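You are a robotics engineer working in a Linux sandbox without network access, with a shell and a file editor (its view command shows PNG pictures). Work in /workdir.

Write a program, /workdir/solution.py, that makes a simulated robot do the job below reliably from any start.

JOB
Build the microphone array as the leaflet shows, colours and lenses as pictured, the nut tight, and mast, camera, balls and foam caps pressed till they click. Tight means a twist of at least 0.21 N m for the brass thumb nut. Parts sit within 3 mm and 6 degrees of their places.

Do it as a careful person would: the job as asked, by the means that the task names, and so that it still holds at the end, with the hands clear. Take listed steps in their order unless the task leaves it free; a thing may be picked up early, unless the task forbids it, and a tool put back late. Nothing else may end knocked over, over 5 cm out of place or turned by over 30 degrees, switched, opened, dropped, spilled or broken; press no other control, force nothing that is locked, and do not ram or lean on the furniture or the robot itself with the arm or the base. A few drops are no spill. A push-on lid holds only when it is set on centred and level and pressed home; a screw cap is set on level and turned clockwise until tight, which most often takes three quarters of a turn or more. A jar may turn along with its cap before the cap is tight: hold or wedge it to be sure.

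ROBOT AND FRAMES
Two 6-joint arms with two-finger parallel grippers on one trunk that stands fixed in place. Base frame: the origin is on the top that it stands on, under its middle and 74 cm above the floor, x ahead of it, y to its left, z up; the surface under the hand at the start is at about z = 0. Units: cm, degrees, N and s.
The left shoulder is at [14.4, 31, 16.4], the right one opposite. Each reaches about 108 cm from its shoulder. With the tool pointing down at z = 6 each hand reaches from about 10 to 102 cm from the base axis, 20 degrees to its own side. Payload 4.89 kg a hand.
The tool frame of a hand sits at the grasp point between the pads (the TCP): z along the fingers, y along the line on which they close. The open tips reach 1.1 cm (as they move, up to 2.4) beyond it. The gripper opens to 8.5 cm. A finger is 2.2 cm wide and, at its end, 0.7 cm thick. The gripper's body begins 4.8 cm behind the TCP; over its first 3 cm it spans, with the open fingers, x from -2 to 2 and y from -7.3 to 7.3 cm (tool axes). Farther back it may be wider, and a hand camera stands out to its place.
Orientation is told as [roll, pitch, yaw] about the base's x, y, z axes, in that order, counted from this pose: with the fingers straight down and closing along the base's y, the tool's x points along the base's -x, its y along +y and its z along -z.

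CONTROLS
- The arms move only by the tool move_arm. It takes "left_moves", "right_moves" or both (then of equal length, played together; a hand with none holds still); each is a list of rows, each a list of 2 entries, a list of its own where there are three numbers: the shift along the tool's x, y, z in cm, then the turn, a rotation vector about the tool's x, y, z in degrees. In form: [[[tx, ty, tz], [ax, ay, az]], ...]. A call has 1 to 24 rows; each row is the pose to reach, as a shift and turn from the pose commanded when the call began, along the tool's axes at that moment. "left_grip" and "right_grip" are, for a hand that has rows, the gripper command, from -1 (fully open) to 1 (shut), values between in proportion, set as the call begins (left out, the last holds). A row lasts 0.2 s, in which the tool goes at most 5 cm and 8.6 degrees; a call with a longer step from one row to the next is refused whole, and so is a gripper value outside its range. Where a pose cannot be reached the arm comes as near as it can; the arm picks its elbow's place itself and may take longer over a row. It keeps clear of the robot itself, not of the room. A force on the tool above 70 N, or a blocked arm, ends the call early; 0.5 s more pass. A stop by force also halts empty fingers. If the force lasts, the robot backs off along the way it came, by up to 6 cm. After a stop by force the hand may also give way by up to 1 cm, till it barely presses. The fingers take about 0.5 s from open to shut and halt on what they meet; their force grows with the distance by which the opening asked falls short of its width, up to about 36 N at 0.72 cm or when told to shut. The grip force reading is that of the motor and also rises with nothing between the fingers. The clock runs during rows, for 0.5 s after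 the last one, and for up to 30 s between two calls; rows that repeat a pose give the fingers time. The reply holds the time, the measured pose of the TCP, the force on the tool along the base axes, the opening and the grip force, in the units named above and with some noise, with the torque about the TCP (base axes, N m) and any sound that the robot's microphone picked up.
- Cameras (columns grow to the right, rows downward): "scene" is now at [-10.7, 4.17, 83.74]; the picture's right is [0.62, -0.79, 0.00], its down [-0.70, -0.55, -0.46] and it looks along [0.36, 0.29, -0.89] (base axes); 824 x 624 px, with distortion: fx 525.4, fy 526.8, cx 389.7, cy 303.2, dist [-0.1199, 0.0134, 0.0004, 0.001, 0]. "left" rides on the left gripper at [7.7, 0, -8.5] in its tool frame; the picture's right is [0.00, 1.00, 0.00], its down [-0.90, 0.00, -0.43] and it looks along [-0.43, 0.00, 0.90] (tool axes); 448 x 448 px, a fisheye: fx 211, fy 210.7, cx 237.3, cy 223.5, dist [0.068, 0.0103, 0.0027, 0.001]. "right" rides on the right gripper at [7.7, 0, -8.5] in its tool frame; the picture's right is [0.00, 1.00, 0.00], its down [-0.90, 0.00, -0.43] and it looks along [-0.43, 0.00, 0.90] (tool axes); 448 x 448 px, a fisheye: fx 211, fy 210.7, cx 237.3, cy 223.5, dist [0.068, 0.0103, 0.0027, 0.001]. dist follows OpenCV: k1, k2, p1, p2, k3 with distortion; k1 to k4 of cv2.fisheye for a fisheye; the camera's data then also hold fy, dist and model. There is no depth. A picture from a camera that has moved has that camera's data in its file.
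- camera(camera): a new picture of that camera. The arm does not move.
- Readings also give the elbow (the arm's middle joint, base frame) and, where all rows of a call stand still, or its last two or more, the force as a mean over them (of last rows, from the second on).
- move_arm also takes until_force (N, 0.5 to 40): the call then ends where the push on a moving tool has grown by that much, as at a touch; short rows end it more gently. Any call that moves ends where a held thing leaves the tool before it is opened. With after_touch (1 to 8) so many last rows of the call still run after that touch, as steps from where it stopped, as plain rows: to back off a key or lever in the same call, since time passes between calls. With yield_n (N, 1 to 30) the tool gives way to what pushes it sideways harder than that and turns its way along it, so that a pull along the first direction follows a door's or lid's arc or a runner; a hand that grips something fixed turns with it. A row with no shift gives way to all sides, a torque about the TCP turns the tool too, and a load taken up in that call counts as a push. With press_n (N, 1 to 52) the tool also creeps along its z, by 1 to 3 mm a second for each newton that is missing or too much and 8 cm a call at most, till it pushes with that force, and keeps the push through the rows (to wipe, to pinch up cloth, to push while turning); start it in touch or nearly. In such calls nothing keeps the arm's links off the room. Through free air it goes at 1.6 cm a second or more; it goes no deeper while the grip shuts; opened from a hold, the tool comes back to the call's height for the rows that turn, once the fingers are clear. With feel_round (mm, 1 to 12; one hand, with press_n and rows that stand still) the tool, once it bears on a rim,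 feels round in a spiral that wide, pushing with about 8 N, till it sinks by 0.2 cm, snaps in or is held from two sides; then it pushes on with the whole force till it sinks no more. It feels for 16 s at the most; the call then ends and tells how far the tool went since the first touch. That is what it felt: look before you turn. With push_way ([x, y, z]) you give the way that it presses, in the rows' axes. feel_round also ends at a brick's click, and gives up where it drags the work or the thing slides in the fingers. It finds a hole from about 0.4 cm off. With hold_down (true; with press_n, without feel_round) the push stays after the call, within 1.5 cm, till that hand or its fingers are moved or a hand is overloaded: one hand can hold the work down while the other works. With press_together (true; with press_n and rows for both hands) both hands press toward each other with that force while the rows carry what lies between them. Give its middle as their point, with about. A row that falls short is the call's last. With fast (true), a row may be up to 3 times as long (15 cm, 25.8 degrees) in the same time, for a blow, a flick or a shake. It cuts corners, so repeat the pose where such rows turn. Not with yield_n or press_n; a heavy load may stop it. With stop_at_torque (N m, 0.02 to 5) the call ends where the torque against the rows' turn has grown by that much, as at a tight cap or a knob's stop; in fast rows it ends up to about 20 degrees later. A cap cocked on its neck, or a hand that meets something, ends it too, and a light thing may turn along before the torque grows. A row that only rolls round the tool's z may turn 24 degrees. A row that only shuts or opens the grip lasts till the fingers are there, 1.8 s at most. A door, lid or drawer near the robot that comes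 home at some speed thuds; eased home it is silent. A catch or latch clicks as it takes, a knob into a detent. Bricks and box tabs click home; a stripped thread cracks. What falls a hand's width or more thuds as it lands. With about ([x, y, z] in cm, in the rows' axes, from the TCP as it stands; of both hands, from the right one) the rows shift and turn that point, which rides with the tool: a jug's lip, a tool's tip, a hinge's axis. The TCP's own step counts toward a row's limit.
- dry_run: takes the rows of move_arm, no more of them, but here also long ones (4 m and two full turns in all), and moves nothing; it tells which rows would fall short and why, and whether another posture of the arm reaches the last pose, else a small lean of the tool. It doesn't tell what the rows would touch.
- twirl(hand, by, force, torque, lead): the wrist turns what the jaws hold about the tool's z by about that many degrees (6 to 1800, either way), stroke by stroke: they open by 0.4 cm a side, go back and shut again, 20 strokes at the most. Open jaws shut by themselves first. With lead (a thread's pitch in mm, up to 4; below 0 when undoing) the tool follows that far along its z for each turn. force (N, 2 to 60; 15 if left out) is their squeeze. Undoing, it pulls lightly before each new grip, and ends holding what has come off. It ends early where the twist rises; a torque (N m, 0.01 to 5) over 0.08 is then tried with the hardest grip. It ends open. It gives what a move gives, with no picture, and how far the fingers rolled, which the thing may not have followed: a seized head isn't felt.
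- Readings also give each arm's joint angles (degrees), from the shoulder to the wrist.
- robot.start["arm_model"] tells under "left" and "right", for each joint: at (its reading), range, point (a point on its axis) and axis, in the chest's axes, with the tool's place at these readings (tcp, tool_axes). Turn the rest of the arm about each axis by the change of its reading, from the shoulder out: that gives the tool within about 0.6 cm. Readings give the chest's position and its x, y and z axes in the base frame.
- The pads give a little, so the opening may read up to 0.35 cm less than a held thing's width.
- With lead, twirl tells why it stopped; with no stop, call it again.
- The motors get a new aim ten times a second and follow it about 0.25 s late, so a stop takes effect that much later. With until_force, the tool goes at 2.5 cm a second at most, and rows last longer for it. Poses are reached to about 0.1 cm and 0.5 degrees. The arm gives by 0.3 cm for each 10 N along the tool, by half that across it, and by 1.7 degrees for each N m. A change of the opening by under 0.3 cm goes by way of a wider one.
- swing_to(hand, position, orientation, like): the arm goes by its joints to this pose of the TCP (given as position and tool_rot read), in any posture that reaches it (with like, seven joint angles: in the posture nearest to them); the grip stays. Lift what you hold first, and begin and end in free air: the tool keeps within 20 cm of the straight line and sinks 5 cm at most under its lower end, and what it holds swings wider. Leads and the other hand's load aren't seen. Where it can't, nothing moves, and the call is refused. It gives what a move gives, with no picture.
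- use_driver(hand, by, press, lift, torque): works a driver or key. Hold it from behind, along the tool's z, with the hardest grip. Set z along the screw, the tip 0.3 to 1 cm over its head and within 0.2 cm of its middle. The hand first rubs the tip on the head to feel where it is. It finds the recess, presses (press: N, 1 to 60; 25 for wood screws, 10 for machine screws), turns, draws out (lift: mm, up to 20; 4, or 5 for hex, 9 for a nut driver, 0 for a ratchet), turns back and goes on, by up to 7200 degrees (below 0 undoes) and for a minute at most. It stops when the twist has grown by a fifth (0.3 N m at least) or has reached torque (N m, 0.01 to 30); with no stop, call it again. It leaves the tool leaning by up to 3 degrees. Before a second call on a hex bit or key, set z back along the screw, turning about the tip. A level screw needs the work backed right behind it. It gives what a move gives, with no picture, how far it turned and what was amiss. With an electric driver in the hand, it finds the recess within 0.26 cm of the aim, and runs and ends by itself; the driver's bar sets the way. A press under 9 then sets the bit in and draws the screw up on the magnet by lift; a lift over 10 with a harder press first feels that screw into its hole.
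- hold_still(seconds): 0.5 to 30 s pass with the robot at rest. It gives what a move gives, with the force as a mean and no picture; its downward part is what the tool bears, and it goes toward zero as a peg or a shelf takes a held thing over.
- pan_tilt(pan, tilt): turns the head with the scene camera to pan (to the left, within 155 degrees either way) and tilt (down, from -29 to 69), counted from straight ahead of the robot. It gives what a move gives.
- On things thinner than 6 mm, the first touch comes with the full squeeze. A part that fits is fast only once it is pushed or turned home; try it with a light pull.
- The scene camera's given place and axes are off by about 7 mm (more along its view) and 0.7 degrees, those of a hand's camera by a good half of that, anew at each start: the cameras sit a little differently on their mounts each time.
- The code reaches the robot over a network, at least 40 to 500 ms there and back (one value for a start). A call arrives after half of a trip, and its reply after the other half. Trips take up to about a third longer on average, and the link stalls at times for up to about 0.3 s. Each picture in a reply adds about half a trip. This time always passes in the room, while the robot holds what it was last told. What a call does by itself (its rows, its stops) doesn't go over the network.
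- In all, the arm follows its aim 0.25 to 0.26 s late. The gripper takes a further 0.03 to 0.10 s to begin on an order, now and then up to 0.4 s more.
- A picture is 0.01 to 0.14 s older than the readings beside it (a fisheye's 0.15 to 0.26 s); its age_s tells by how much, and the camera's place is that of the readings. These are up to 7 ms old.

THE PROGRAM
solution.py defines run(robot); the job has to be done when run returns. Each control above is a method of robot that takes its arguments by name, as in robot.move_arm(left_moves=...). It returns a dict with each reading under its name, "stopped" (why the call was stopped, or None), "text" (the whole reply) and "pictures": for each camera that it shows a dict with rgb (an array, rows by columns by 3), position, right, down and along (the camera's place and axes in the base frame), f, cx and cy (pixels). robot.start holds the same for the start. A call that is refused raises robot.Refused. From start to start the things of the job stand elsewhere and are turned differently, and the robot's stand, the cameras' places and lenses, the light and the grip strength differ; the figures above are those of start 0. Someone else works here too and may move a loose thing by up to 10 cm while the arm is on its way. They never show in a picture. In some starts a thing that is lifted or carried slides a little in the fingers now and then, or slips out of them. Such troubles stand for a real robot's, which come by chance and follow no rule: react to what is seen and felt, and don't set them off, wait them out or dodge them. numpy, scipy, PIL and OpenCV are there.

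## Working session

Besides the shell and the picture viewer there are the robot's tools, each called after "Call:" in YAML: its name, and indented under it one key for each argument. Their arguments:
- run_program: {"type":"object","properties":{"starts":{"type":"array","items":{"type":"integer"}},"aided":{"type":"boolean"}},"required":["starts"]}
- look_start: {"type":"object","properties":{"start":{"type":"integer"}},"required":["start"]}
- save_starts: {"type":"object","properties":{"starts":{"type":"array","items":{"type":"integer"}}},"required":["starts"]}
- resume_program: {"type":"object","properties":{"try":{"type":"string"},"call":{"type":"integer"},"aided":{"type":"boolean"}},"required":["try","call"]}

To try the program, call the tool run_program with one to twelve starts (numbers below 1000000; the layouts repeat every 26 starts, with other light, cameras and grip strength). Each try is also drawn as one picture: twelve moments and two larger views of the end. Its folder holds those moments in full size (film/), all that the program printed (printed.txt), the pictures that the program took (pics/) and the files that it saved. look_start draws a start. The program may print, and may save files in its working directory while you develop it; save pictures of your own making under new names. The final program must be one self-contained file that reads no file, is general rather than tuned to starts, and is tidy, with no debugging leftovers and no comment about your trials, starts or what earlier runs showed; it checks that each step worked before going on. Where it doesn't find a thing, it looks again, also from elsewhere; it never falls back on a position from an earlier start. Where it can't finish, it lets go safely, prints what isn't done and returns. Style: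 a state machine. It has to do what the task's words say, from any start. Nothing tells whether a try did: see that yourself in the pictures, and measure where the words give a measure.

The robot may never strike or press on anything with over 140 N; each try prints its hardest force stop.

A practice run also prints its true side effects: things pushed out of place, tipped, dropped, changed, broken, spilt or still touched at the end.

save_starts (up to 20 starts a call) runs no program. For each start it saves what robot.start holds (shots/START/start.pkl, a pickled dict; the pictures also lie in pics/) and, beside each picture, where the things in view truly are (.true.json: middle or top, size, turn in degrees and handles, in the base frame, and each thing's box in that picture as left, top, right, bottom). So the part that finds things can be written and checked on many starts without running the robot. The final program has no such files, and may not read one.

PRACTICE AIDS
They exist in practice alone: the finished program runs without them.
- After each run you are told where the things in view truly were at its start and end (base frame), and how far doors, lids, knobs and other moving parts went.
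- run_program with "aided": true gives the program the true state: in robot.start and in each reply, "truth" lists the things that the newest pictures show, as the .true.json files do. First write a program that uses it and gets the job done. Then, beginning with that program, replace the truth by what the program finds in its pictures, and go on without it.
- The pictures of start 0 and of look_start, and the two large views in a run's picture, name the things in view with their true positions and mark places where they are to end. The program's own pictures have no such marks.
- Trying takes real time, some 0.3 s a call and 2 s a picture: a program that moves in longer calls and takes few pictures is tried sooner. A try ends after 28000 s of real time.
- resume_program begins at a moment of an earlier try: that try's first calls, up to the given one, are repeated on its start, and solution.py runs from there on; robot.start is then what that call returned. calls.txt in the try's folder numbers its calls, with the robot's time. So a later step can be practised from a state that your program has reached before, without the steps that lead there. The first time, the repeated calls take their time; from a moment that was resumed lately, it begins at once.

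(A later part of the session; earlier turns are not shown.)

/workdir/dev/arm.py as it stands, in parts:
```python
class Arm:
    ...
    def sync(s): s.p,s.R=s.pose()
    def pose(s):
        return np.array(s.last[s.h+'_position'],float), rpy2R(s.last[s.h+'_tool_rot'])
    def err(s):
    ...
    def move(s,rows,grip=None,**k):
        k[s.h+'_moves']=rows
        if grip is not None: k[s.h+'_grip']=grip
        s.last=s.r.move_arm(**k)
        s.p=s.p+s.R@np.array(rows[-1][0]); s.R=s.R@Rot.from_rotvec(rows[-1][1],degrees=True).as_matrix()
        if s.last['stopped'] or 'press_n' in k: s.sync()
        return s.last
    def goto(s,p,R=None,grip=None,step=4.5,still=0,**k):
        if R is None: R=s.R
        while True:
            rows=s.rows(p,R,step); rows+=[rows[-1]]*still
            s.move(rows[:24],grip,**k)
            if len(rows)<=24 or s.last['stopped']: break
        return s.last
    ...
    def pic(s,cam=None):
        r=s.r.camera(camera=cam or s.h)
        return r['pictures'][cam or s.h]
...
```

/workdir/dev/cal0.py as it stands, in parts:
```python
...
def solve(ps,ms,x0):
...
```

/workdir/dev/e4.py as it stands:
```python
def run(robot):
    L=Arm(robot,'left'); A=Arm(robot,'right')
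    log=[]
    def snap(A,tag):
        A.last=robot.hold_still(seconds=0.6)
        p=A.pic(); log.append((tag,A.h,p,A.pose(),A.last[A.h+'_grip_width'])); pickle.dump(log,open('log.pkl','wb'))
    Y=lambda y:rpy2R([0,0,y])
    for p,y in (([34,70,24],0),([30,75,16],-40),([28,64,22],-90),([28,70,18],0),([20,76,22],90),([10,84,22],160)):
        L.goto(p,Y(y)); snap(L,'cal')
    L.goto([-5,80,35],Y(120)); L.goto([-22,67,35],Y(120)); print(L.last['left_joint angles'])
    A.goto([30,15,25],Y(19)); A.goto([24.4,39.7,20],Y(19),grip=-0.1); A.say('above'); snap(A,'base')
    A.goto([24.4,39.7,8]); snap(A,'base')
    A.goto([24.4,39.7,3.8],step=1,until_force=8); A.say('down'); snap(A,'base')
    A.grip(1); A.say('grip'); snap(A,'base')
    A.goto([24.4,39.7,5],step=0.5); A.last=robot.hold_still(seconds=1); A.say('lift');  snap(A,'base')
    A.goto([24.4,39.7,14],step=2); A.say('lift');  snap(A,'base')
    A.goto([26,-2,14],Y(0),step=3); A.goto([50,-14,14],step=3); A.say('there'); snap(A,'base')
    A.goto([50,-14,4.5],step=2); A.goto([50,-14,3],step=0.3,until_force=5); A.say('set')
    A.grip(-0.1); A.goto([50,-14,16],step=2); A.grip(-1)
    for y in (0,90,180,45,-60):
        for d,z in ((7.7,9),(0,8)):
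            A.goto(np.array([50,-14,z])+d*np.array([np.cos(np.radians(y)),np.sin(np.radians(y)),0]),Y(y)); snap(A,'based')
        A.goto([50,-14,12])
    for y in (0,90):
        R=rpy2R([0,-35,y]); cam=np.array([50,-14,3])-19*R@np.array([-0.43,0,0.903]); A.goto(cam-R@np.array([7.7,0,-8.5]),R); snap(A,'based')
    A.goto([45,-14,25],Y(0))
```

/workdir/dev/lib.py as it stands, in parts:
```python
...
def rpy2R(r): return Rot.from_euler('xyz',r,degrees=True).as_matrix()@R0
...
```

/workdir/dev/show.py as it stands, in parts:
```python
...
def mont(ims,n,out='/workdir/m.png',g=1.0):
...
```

```bash
cd /workdir; python3 - <<'E'
s=open('dev/arm.py').read()
s=s.replace("if s.last['stopped'] or 'press_n' in k: s.sync()","if s.last['stopped'] or 'press_n' in k or 'out of reach' in s.last['text']: s.sync()")
open('dev/arm.py','w').write(s)
s=open('dev/e4.py').read()
s=s.replace("L.goto([-5,80,35],Y(120)); L.goto([-22,67,35],Y(120));","L.goto([-5,85,45],Y(120)); L.goto([-31,70,58],Y(120));")
s=s.replace("A.goto([24.4,39.7,20],Y(19),grip=-0.1)","A.goto([24.4,39.7,14],Y(19),grip=-0.1)")
s=s.replace("A.goto([24.4,39.7,8]); snap","assert abs(A.pose()[0][1]-39.7)<0.3\n    A.goto([24.4,39.7,8]); snap")
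open('dev/e4.py','w').write(s)
E
cat dev/lib.py dev/arm.py dev/e4.py > solution.py
```

```text
(no output)
```

Call:
run_program:
  starts: [0]
  aided: true

```text
start 0: the program ran to its end; ended at 106 s after 91 calls; force stops 0; side effects: none; picture: runs/008_start0/film.png
truly, at the start (base frame, cm): array base middle [24.4, 39.7, 3.4], turned -71.0 degrees; white cross middle [26.6, 60.1, 0.4], turned 0.0 degrees; rubber mount middle [24.9, 24.9, 0.9], turned -94.0 degrees; red pencil microphone middle [31.7, 15.1, 3.7], turned -94.0 degrees; rubber mount middle [14.1, 19.1, 0.9], turned -76.0 degrees; yellow pencil microphone middle [32.4, 25.5, 3.7], turned -94.0 degrees; rubber mount middle [25.5, 17.6, 0.9], turned -100.0 degrees; green pencil microphone middle [31.3, 9.9, 3.7], turned -94.0 degrees; rubber mount middle [24.4, 9.4, 0.9], turned -83.0 degrees; blue pencil microphone middle [32.0, 20.3, 3.7], turned -94.0 degrees; square mast middle [21.1, 75.5, 5.3], turned -101.0 degrees; brass thumb nut middle [16.0, 74.3, 0.8], turned -106.0 degrees; stereo camera middle [38.3, 70.4, 1.7], turned -81.0 degrees; round foam cap middle [8.8, 28.8, 1.9], turned -72.0 degrees; round foam cap middle [15.4, 24.5, 1.9], turned -73.0 degrees; round foam cap middle [6.6, 22.5, 1.9], turned -65.0 degrees
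truly, at the end (base frame, cm): array base middle [50.0, -14.0, 3.4], turned -90.0 degrees; white cross middle [26.6, 60.1, 0.4], turned 0.0 degrees; rubber mount middle [24.9, 24.9, 0.9], turned -94.0 degrees; red pencil microphone middle [31.7, 15.1, 3.7], turned -94.0 degrees; rubber mount middle [14.1, 19.1, 0.9], turned -76.0 degrees; yellow pencil microphone middle [32.4, 25.5, 3.7], turned -94.0 degrees; rubber mount middle [25.5, 17.6, 0.9], turned -100.0 degrees; green pencil microphone middle [31.3, 9.9, 3.7], turned -94.0 degrees; rubber mount middle [24.4, 9.4, 0.9], turned -83.0 degrees; blue pencil microphone middle [32.0, 20.3, 3.7], turned -94.0 degrees; square mast middle [21.1, 75.5, 5.3], turned -101.0 degrees; brass thumb nut middle [16.0, 74.3, 0.8], turned -106.0 degrees; stereo camera middle [38.3, 70.4, 1.7], turned -81.0 degrees; round foam cap middle [8.8, 28.8, 1.9], turned -72.0 degrees; round foam cap middle [15.4, 24.5, 1.9], turned -73.0 degrees; round foam cap middle [6.6, 22.5, 1.9], turned -65.0 degrees
[-159.7, 3.8, 0.0, 49.7, 53.6, 89.9, -39.7]
above t 28.4 [24.26, 39.74, 13.98] [-0.3, -0.2, 18.8] F [-0.3, 0.6, 0.0] M [-0.01, 0.0, -0.03] w 4.72 0.2 stop None []
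down t 34.1 [24.39, 39.74, 3.81] [-0.1, -0.2, 18.8] F [0.1, 0.0, -0.9] M [0.01, -0.01, -0.05] w 4.72 0.0 stop None []
grip t 37.0 [24.42, 39.68, 3.82] [0.0, -0.1, 18.7] F [-0.3, 0.6, 0.6] M [-0.34, -0.14, -0.37] w 3.24 35.7 stop None []
lift t 41.0 [24.42, 39.73, 4.95] [-0.1, -0.1, 19.2] F [0.1, 0.6, -21.0] M [0.0, -0.03, -0.01] w 3.24 35.7 stop None []
lift t 43.8 [24.35, 39.71, 13.98] [0.0, 0.2, 19.0] F [-0.3, -0.4, -22.0] M [-0.05, 0.12, -0.02] w 3.24 35.6 stop None []
there t 50.9 [49.98, -14.09, 14.02] [0.2, -0.1, -0.2] F [0.6, -0.4, -20.3] M [-0.03, 0.06, 0.0] w 3.24 36.2 stop None []
set t 54.7 [50.11, -14.0, 4.77] [0.1, -0.3, -0.2] F [0.5, 0.0, -17.7] M [-0.12, 0.08, -0.05] w 3.24 35.1 stop stopped in row 2 (right hand): the force on the tool changed by as much as was asked; the commanded pose now lies on the row's line, as far along as the tool got ["stopped in row 2 (right hand): the force on the tool changed by as much as was asked; the commanded pose now lies on the row's line, as far along as the tool got"]
```

```bash
cd /workdir; python3 -c "
from dev.show import *
log=pickle.load(open('runs/008_start0/log.pkl','rb'))
print([(i,l[0]) for i,l in enumerate(log)])
mont([log[i][2]['rgb'] for i in (6,9,11,13,14,17,23,24)],4,g=0.7)
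"
```

```text
[(0, 'cal'), (1, 'cal'), (2, 'cal'), (3, 'cal'), (4, 'cal'), (5, 'cal'), (6, 'base'), (7, 'base'), (8, 'base'), (9, 'base'), (10, 'base'), (11, 'base'), (12, 'base'), (13, 'based'), (14, 'based'), (15, 'based'), (16, 'based'), (17, 'based'), (18, 'based'), (19, 'based'), (20, 'based'), (21, 'based'), (22, 'based'), (23, 'based'), (24, 'based')]
```

View /workdir/m.png

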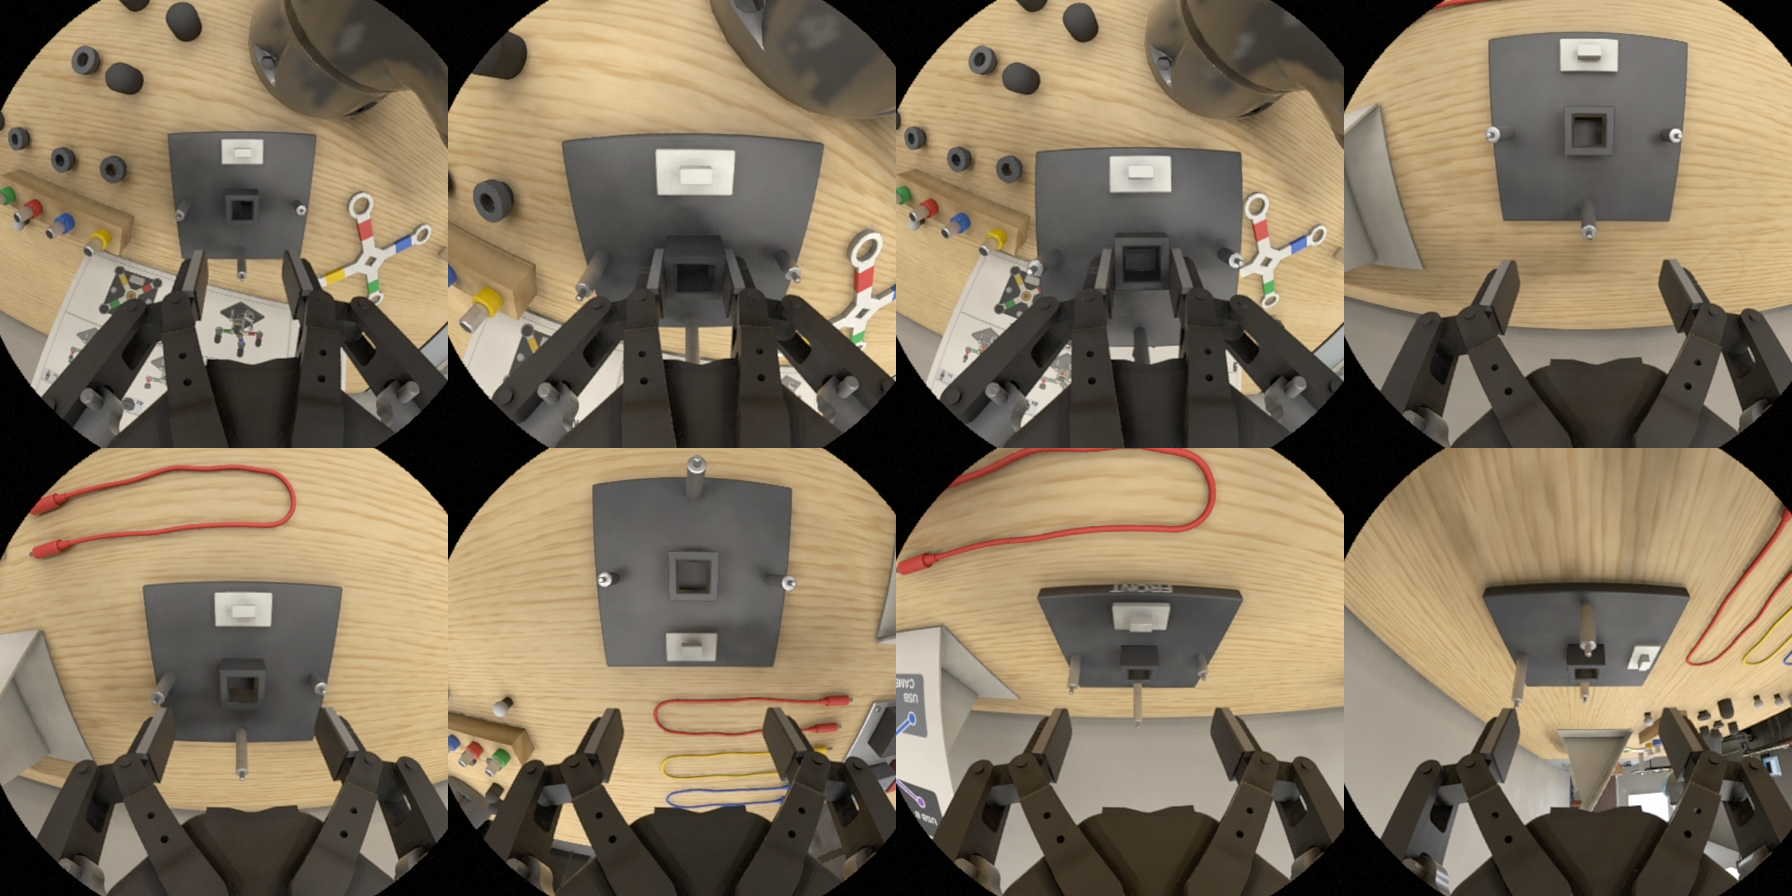

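```bash
cd /workdir; cat > dev/e5.py <<'E'
def run(robot):
    L=Arm(robot,'left'); A=Arm(robot,'right')
    log=[]
    def snap(A,tag):
        A.last=robot.hold_still(seconds=0.7)
        p=A.pic(); log.append((tag,A.h,p,A.pose(),A.last[A.h+'_grip_width'])); pickle.dump(log,open('log.pkl','wb'))
    Y=lambda y:rpy2R([0,0,y])
    def view(A,tag,c,pitch,yaw,dist,up=6):
        R=rpy2R([0,pitch,yaw]); al=R@np.array([-0.43,0,0.903])
        if pitch==0: al=np.array([0,0,-1.])
        cam=np.array(c)-dist*al
        p=cam-R@np.array([7.7,0,-8.5])
        p0,Rr=A.pose(); zz=max(p0[2],p[2],15)
        A.goto([p0[0],p0[1],zz],Rr)
        A.goto([p[0],p[1],zz],R)
        r=A.goto(p,R); snap(A,tag)
    R_=A
    view(R_,'mount',[24.4,9.4,0.9],0,90,17)
    view(R_,'mount',[24.4,9.4,1.5],-35,120,15)
    view(R_,'mount',[24.4,9.4,1.5],-10,60,14)
    view(R_,'cap',[22.9,3.4,2],-45,90,14)
    view(R_,'cap',[22.9,3.4,2],-20,150,13)
    view(R_,'cap',[22.9,3.4,2],0,90,14)
    view(R_,'ball',[15.7,1.7,1.5],-40,110,13.5)
    view(R_,'ball',[37.4,8.4,1.5],-40,110,13.5)
    view(R_,'ball',[37.4,8.4,1.5],0,150,13)
    view(R_,'mic',[31.3,9.9,5],-45,120,14)
    view(R_,'mic',[31.3,9.9,5],-30,180,14)
    view(R_,'mic',[31.3,9.9,5],0,90,13)
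    R_.goto([35,0,25],rpy2R([0,0,90]))
    L.goto([30,68,24],Y(0))
    view(L,'cam',[38.3,70.4,2],-40,10,14)
    view(L,'cam',[38.3,70.4,2],-40,-70,14)
    view(L,'cam',[38.3,70.4,2],-15,-40,14)
    view(L,'cam',[38.3,70.4,2],0,0,14)
    view(L,'cross',[26.6,60.1,0.8],0,0,14)
    view(L,'cross',[26.6,60.1,0.8],-25,-90,19)
    view(L,'mast',[21.1,75.5,8],-35,-50,15)
    view(L,'mast',[21.1,75.5,8],-30,0,15)
    view(L,'mast',[21.1,75.5,9],0,60,13)
    view(L,'nut',[16,74.3,1],0,170,13)
    view(L,'nut',[16,74.3,1],-35,90,15)
    view(L,'nut',[16,74.3,1],-10,90,15)
    L.goto([28,68,22],rpy2R([0,0,0]))
E
cat dev/lib.py dev/arm.py dev/e5.py > solution.py
mkdir -p src; cat > src/10_vision.py <<'E'
# ---------------------------------------------------------------- poses

DOWN = np.diag([-1.0, 1.0, -1.0])
UP = np.array([0.0, 0.0, 1.0])


def turn(vector):
    """Rotation matrix of a rotation vector in degrees."""
    return Rotation.from_rotvec(vector, degrees=True).as_matrix()


def wrap(angle, period=360.0):
    return (angle + period / 2) % period - period / 2


def heading(angle):
    return np.array([np.cos(np.radians(angle)), np.sin(np.radians(angle)), 0.0])


def unit(vectors):
    return vectors / (np.linalg.norm(vectors, axis=-1, keepdims=True) + 1e-12)


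class Pose:
    """A place in cm and a rotation matrix; a * b chains two poses."""

    def __init__(self, place=(0, 0, 0), axes=None):
        self.p = np.array(place, float)
        self.R = np.eye(3) if axes is None else np.array(axes, float)

    def __mul__(self, other):
        return Pose(self.p + self.R @ other.p, self.R @ other.R)

    def inverse(self):
        return Pose(-self.R.T @ self.p, self.R.T)

    def apply(self, points):
        return np.asarray(points, float) @ self.R.T + self.p

    def shifted(self, shift):
        return Pose(self.p + shift, self.R)

    def nudged(self, change):
        """Shifted by change[:3] and turned about its own place by change[3:], in outer axes."""
        return Pose(self.p + change[:3], turn(change[3:]) @ self.R)

    def gap(self, other):
        """The change that nudges this pose onto the other."""
        return np.r_[other.p - self.p, Rotation.from_matrix(other.R @ self.R.T).as_rotvec(degrees=True)]

    @property
    def yaw(self):
        return np.degrees(np.arctan2(-self.R[0, 1], self.R[1, 1]))

    @property
    def tilt(self):
        return np.degrees(np.arccos(np.clip(self.R[2, 2], -1, 1)))


def standing(place, yaw=0.0):
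    """Pose of an upright thing."""
    return Pose(place, turn([0, 0, yaw]))


def pointing_down(place, yaw=0.0):
    """Pose of a tool with its fingers straight down."""
    return Pose(place, turn([0, 0, yaw]) @ DOWN)


# ---------------------------------------------------------------- solids


class Box:
    """A box between two heights, turned about the vertical."""

    def __init__(self, length, width, low, high, at=(0, 0), yaw=0.0):
        self.pose = standing((at[0], at[1], (low + high) / 2), yaw)
        self.half = np.array([length, width, high - low]) / 2

    def holds(self, points, margin=0.0):
        return (np.abs((points - self.pose.p) @ self.pose.R) < self.half + margin).all(-1)

    def creases(self, spacing):
        points, tangents = [], []
        for axis in range(3):
            count = max(2, int(round(2 * self.half[axis] / spacing)))
            for signs in itertools.product((-1, 1), repeat=2):
                line = np.tile(np.insert(np.array(signs, float), axis, 0), (count, 1))
                line[:, axis] = (np.arange(count) + 0.5) / count * 1.8 - 0.9
                points.append(self.pose.apply(line * self.half))
                tangents.append(np.tile(self.pose.R[:, axis], (count, 1)))
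        return np.concatenate(points), np.concatenate(tangents)

    def limbs(self, eye, spacing):
        return np.zeros((0, 3)), np.zeros((0, 3))


class Lathe:
    """A solid of revolution from its (radius, height) corners, lowest first."""

    def __init__(self, corners, at=(0, 0)):
        self.radii, heights = np.array(corners, float).T
        self.heights = heights + 1e-4 * np.arange(len(heights))
        self.middle = np.array([at[0], at[1], 0.0])

    def holds(self, points, margin=0.0):
        x, y, z = np.moveaxis(points - self.middle, -1, 0)
        within = (z > self.heights[0] - margin) & (z < self.heights[-1] + margin)
        return within & (np.hypot(x, y) < np.interp(z, self.heights, self.radii) + margin)

    def creases(self, spacing):
        points, tangents = [], []
        for radius, height in zip(self.radii, self.heights):
            count = max(10, int(round(2 * np.pi * radius / spacing)))
            angle = (np.arange(count) + 0.5) * 2 * np.pi / count
            points.append(np.c_[radius * np.cos(angle), radius * np.sin(angle), np.full(count, height)])
            tangents.append(np.c_[-np.sin(angle), np.cos(angle), np.zeros(count)])
        return np.concatenate(points) + self.middle, np.concatenate(tangents)

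    def limbs(self, eye, spacing):
        x, y, z = eye - self.middle
        points, tangents = [np.zeros((0, 3))], [np.zeros((0, 3))]
        for r0, r1, h0, h1 in zip(self.radii, self.radii[1:], self.heights, self.heights[1:]):
            if h1 - h0 < 0.05:
                continue
            cosine = (r0 + (r1 - r0) / (h1 - h0) * (z - h0)) / (np.hypot(x, y) + 1e-9)
            if abs(cosine) >= 1:
                continue
            count = max(1, int(round((h1 - h0) / spacing)))
            for angle in np.arctan2(y, x) + np.array([-1, 1]) * np.arccos(cosine):
                low, high = (np.array([r * np.cos(angle), r * np.sin(angle), h]) for r, h in ((r0, h0), (r1, h1)))
                points.append(low + np.outer((np.arange(count) + 0.5) / count, high - low))
                tangents.append(np.tile(unit(high - low), (count, 1)))
        return np.concatenate(points) + self.middle, np.concatenate(tangents)


class Sphere:
    def __init__(self, radius, height):
        self.radius, self.middle = radius, np.array([0.0, 0.0, height])

    def holds(self, points, margin=0.0):
        return np.linalg.norm(points - self.middle, axis=-1) < self.radius + margin

    def creases(self, spacing):
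        return np.zeros((0, 3)), np.zeros((0, 3))

    def limbs(self, eye, spacing):
        way = eye - self.middle
        sine = self.radius / np.linalg.norm(way)
        first = unit(np.cross(way, [0.3, 0.5, 0.1]))
        second = np.cross(unit(way), first)
        angle = np.arange(0, 2 * np.pi, spacing / self.radius)[:, None]
        ring = np.cos(angle) * first + np.sin(angle) * second
        points = self.middle + self.radius * (sine * unit(way) + np.sqrt(1 - sine**2) * ring)
        return points, np.cross(unit(way), ring)


def rod(diameter, low, high, at=(0, 0)):
    return Lathe([(diameter / 2, low), (diameter / 2, high)], at)


class Shape:
    """Solids less holes, with the edges that an eye can see of them."""

    def __init__(self, solids, holes=(), spacing=0.2):
        self.solids, self.holes, self.spacing = solids, holes, spacing
        lines = [piece.creases(spacing) for piece in (*solids, *holes)]
        points, tangents = (np.concatenate(part) for part in zip(*lines))
        self.reach = np.linalg.norm(np.ptp(points, axis=0))
        first = unit(np.cross(tangents, [0.13, 0.29, 0.95]))
        second = np.cross(tangents, first)
        angle = np.linspace(0, 2 * np.pi, 24, endpoint=False)[:, None, None]
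        filled = self.holds(points + 0.04 * (np.cos(angle) * first + np.sin(angle) * second)).mean(0)
        self.sharp = (filled > 0.1) & (filled < 0.9) & (np.abs(filled - 0.5) > 0.03)
        self.points, self.tangents = points, tangents

    def holds(self, points, margin=0.0):
        inside = np.zeros(points.shape[:-1], bool)
        for solid in self.solids:
            inside |= solid.holds(points, margin)
        for hole in self.holes:
            inside &= ~hole.holds(points, -margin + 1e-3)
        return inside

    def hides(self, points, eye, margin=-0.02):
        """Whether the shape lies between each point and the eye."""
        steps = np.geomspace(0.06, self.reach, 36)[:, None, None]
        return self.holds(points + steps * unit(eye - points), margin).any(0)

    def edges(self, eye):
        lines = [(self.points[self.sharp], self.tangents[self.sharp])]
        lines += [solid.limbs(eye, self.spacing) for solid in self.solids]
        points, tangents = (np.concatenate(part) for part in zip(*lines))
        seen = ~self.hides(points, eye) & (np.abs((tangents * unit(eye - points)).sum(1)) < 0.97)
        return points[seen], tangents[seen]


# ---------------------------------------------------------------- the gripper and its camera

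FULL_OPENING = 8.5
LENS = np.array([7.7, 0.0, -8.5])


def tip_reach(opening):
    """How far the fingertips stand beyond the TCP."""
    return np.sqrt(5.75**2 - (opening / 2 - 0.56) ** 2) - 3.3


def finger_blocks(opening):
    """Corners of convex blocks that enclose the fingers and their links, in the tool frame."""
    inner, tip = opening / 2, tip_reach(opening)
    blocks = []
    for side in (-1, 1):
        for half, outline in (
            (1.1, [(inner, tip), (inner + 0.7, tip), (inner + 1.3, tip - 3.3), (inner, tip - 3.8)]),
            (1.4, [(inner, tip - 3.6), (inner + 1.3, tip - 3.2), (inner + 3.2, tip - 4.8), (inner + 3.2, tip - 5.6)]),
            (2.0, [(inner, tip - 4.2), (inner + 1.3, tip - 4.2), (0.6, -8.0), (2.0, -8.0)]),
            (1.4, [(inner + 2.0, tip - 5.0), (inner + 3.2, tip - 5.0), (7.0, -8.8), (5.0, -8.8)]),
        ):
            blocks.append(np.array([(x, side * y, z) for x in (-half, half) for y, z in outline]))
    return blocks


class View:
    """A picture of a hand camera, with the camera's pose corrected by its measured mounting."""

    def __init__(self, picture, mounting, tool, opening):
        self.picture, self.opening = picture, opening
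        axes = np.stack([picture["right"], picture["down"], picture["along"]], 1)
        self.told = Pose(picture["position"], Rotation.from_matrix(axes).as_matrix())
        self.tool = tool
        self.focal = np.array([picture["f"], picture["fy"]])
        self.centre = np.array([picture["cx"], picture["cy"]])
        self.bend = np.r_[1.0, picture["dist"]][::-1]
        self.rgb = cv2.GaussianBlur(np.asarray(picture["rgb"], np.float32), (0, 0), 0.7)
        self.remount(mounting)

    def remount(self, mounting):
        self.camera = self.told * Pose().nudged(mounting)
        self.eye = self.camera.p
        for cached in ("clear", "tones"):
            self.__dict__.pop(cached, None)

    def project(self, points):
        local = (np.asarray(points, float) - self.eye) @ self.camera.R
        off_axis = np.hypot(local[..., 0], local[..., 1]) + 1e-9
        angle = np.arctan2(off_axis, local[..., 2])
        scale = angle * np.polyval(self.bend, angle**2) / off_axis
        return local[..., :2] * scale[..., None] * self.focal + self.centre

    def rays(self, pixels):
        offset = (np.asarray(pixels, float) - self.centre) / self.focal
        bent = np.linalg.norm(offset, axis=-1, keepdims=True) + 1e-9
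        angles = np.linspace(0, 1.6, 400)
        angle = np.interp(bent, angles * np.polyval(self.bend, angles**2), angles)
        return np.concatenate([offset / bent * np.sin(angle), np.cos(angle)], -1) @ self.camera.R.T

    def on_plane(self, pixels, height=0.0):
        rays = self.rays(pixels)
        return self.eye + rays * (height - self.eye[2]) / np.minimum(rays[..., 2:], -1e-3)

    @staticmethod
    def sample(image, pixels):
        """Values of an image at a two-dimensional array of pixels; zero outside of it."""
        return cv2.remap(image, pixels.astype(np.float32), None, cv2.INTER_LINEAR)

    @functools.cached_property
    def clear(self):
        """One where the picture shows the room, zero on the gripper and outside the lens."""
        mask = np.zeros(self.rgb.shape[:2], np.uint8)
        cv2.circle(mask, tuple(int(c) for c in self.centre), int(1.12 * self.focal[0]), 1, -1)
        mask[int(self.project(self.tool.apply([2.0, 0, -5.2]))[1]) :] = 0
        for block in finger_blocks(self.opening):
            between = (block[:, None] + block[None]).reshape(-1, 3) / 2
            outline = cv2.convexHull(self.project(self.tool.apply(between)).round().astype(np.int32))
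            cv2.fillConvexPoly(mask, outline, 0)
        return cv2.erode(mask, np.ones((5, 5), np.uint8), borderValue=0).astype(np.float32)

    def sees(self, points):
        return self.sample(self.clear, self.project(points)[None])[0] > 0.9


# ---------------------------------------------------------------- fitting shapes to pictures

SLIDE, SLIDE_TURN, ANY_WAY = (0, 1), (0, 1, 5), (0, 1, 2, 3, 4, 5)
PROBE_STEP = 0.5


class Probes:
    """Contrast across a shape's edges in one view, and how each edge moves with the shape."""

    def __init__(self, view, shape, pose, span, screens=()):
        points, tangents = shape.edges(pose.inverse().apply(view.eye))
        points, tangents = pose.apply(points), tangents @ pose.R.T
        seen = view.sees(points) if len(points) else np.zeros(0, bool)
        for screen, place in screens:
            seen &= ~screen.hides(place.inverse().apply(points), place.inverse().apply(view.eye), 0.08)
        self.points, tangents = points[seen], tangents[seen]
        self.offsets = np.arange(-span, span + 0.01, PROBE_STEP)
        self.pixels = view.project(self.points)
        along = unit(view.project(self.points + 0.01 * tangents) - self.pixels)
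        self.normals = along[:, ::-1] * [1, -1]
        moved = view.project(self.points + 0.01 * np.eye(3)[:, None]) - self.pixels
        by_shift = (moved * self.normals).sum(-1).T / 0.01
        self.rates = np.c_[by_shift, np.radians(np.cross(self.points - pose.p, by_shift))]
        self.contrast = np.zeros((0, len(self.offsets)))
        if len(self.points):
            stations = np.arange(-span - PROBE_STEP, span + PROBE_STEP + 0.01, PROBE_STEP)
            line = self.pixels[:, None] + stations[:, None] * self.normals[:, None]
            colour = np.sqrt(sum(view.sample(view.rgb, line + s * along[:, None]) for s in (-1, 0, 1)) / 3 + 60)
            self.contrast = np.linalg.norm(colour[:, 2:] - colour[:, :-2], axis=-1) / (2 * PROBE_STEP)
            self.contrast *= view.sample(view.clear, line[:, 1:-1]) > 0.5

    def peaks(self):
        """Offset in pixels and strength of the edge nearest to each probe's middle."""
        level = self.contrast
        crest = (level[:, 1:-1] >= level[:, :-2]) & (level[:, 1:-1] > level[:, 2:])
        merit = crest * level[:, 1:-1] * np.exp(-((self.offsets[1:-1] / self.offsets[-1] * 1.5) ** 2))
        rows, best = np.arange(len(level)), merit.argmax(1) + 1
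        before, top, after = (level[rows, best + step] for step in (-1, 0, 1))
        fine = np.clip(0.5 * (after - before) / np.maximum(2 * top - before - after, 1e-6), -0.5, 0.5)
        return self.offsets[best] + fine * PROBE_STEP, top * (merit.max(1) > 0)


@dataclasses.dataclass
class Fit:
    pose: Pose
    support: float
    count: int


def fit_shape(views, shape, pose, free, search=0.6, swing=0.0, screens=(), basis=None):
    """Move a shape until its edges lie on those in the views.

    free lists the shifts (0 to 2) and turns (3 to 5) that may change, counted along basis.
    The first search covers that many cm and degrees. support is the share of edges that were met.
    """
    ways = np.kron(np.eye(2), np.eye(3) if basis is None else basis)[:, list(free)]
    if search:
        nearest = min(np.linalg.norm(view.eye - pose.p) for view in views)
        span = np.ceil(min(30, 240 * (1.5 * search + np.radians(swing) * shape.reach / 2) / nearest))
        probes = [Probes(view, shape, pose, span, screens) for view in views]
        contrast = np.concatenate([probe.contrast for probe in probes])
        if len(contrast) < 8:
            return Fit(pose, 0.0, 0)
        contrast = ndimage.gaussian_filter1d(np.tanh(contrast / 0.8), 1.0, axis=1)
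        rates = np.concatenate([probe.rates for probe in probes]) @ ways
        limits = [search if index < 3 else swing for index in free]
        levels = max(3, min(25, int(6000 ** (1 / max(1, np.count_nonzero(limits))))) | 1)
        grid = np.array(list(itertools.product(*(np.linspace(-1, 1, levels) * l if l else [0] for l in limits))))
        pick = np.arange(0, len(rates), 1 + len(rates) // 500)
        column = np.clip(np.rint((grid @ rates[pick].T + span) / PROBE_STEP), 0, contrast.shape[1] - 1).astype(int)
        pose = pose.nudged(ways @ grid[contrast[pick, column].sum(1).argmax()])
    support, count = 0.0, 0
    for span, scatter in ((3.5, 1.5), (2.5, 0.9), (2.0, 0.7), (2.0, 0.7)):
        probes = [Probes(view, shape, pose, span, screens) for view in views]
        count = sum(len(probe.points) for probe in probes)
        if count < 8:
            return Fit(pose, 0.0, count)
        offsets, strength = (np.concatenate(part) for part in zip(*(p.peaks() for p in probes if len(p.points))))
        rates = np.concatenate([probe.rates for probe in probes]) @ ways
        stiffness = np.diag([4.0 if index < 3 else 0.02 for index in free])
        change = np.zeros(len(free))
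        for _ in range(5):
            miss = offsets - rates @ change
            weight = np.tanh(strength / 0.6) ** 2 / (1 + (miss / scatter) ** 2) ** 2
            change = np.linalg.solve((rates.T * weight) @ rates + stiffness, (rates.T * weight) @ offsets)
        pose = pose.nudged(ways @ change)
        support = float(np.mean((strength > 0.15) & (np.abs(miss) < 1.0)))
    return Fit(pose, support, count)


E
cat > src/00_head.py <<'E'
"""Builds the microphone array of the leaflet with two arms and their hand cameras."""

import dataclasses
import functools
import itertools

import cv2
import numpy as np
from scipy import ndimage, optimize
from scipy.spatial.transform import Rotation

E
```

```text
(no output)
```

Call:
run_program:
  starts: [0]
  aided: true

```text
start 0: the program ran to its end; ended at 141 s after 123 calls; force stops 0; side effects: none; picture: runs/009_start0/film.png
truly, at the start (base frame, cm): array base middle [24.4, 39.7, 3.4], turned -71.0 degrees; white cross middle [26.6, 60.1, 0.4], turned 0.0 degrees; rubber mount middle [24.9, 24.9, 0.9], turned -94.0 degrees; red pencil microphone middle [31.7, 15.1, 3.7], turned -94.0 degrees; rubber mount middle [14.1, 19.1, 0.9], turned -76.0 degrees; yellow pencil microphone middle [32.4, 25.5, 3.7], turned -94.0 degrees; rubber mount middle [25.5, 17.6, 0.9], turned -100.0 degrees; green pencil microphone middle [31.3, 9.9, 3.7], turned -94.0 degrees; rubber mount middle [24.4, 9.4, 0.9], turned -83.0 degrees; blue pencil microphone middle [32.0, 20.3, 3.7], turned -94.0 degrees; square mast middle [21.1, 75.5, 5.3], turned -101.0 degrees; brass thumb nut middle [16.0, 74.3, 0.8], turned -106.0 degrees; stereo camera middle [38.3, 70.4, 1.7], turned -81.0 degrees; round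 foam cap middle [8.8, 28.8, 1.9], turned -72.0 degrees; round foam cap middle [15.4, 24.5, 1.9], turned -73.0 degrees; round foam cap middle [6.6, 22.5, 1.9], turned -65.0 degrees
truly, at the end (base frame, cm): array base middle [24.4, 39.7, 3.4], turned -71.0 degrees; white cross middle [26.6, 60.1, 0.4], turned 0.0 degrees; rubber mount middle [24.9, 24.9, 0.9], turned -94.0 degrees; red pencil microphone middle [31.7, 15.1, 3.7], turned -94.0 degrees; rubber mount middle [14.1, 19.1, 0.9], turned -76.0 degrees; yellow pencil microphone middle [32.4, 25.5, 3.7], turned -94.0 degrees; rubber mount middle [25.5, 17.6, 0.9], turned -100.0 degrees; green pencil microphone middle [31.4, 9.9, 3.7], turned -94.0 degrees; rubber mount middle [24.4, 9.4, 0.9], turned -83.0 degrees; blue pencil microphone middle [32.0, 20.3, 3.7], turned -94.0 degrees; square mast middle [27.0, 74.4, 1.0], turned -101.0 degrees; brass thumb nut middle [16.0, 74.3, 0.8], turned -106.0 degrees; stereo camera middle [38.3, 70.4, 1.7], turned -81.0 degrees; round foam cap middle [8.8, 28.8, 1.9], turned -72.0 degrees; round foam cap middle [15.4, 24.5, 1.9], turned -73.0 degrees; round foam cap middle [6.6, 22.5, 1.9], turned -65.0 degrees
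```

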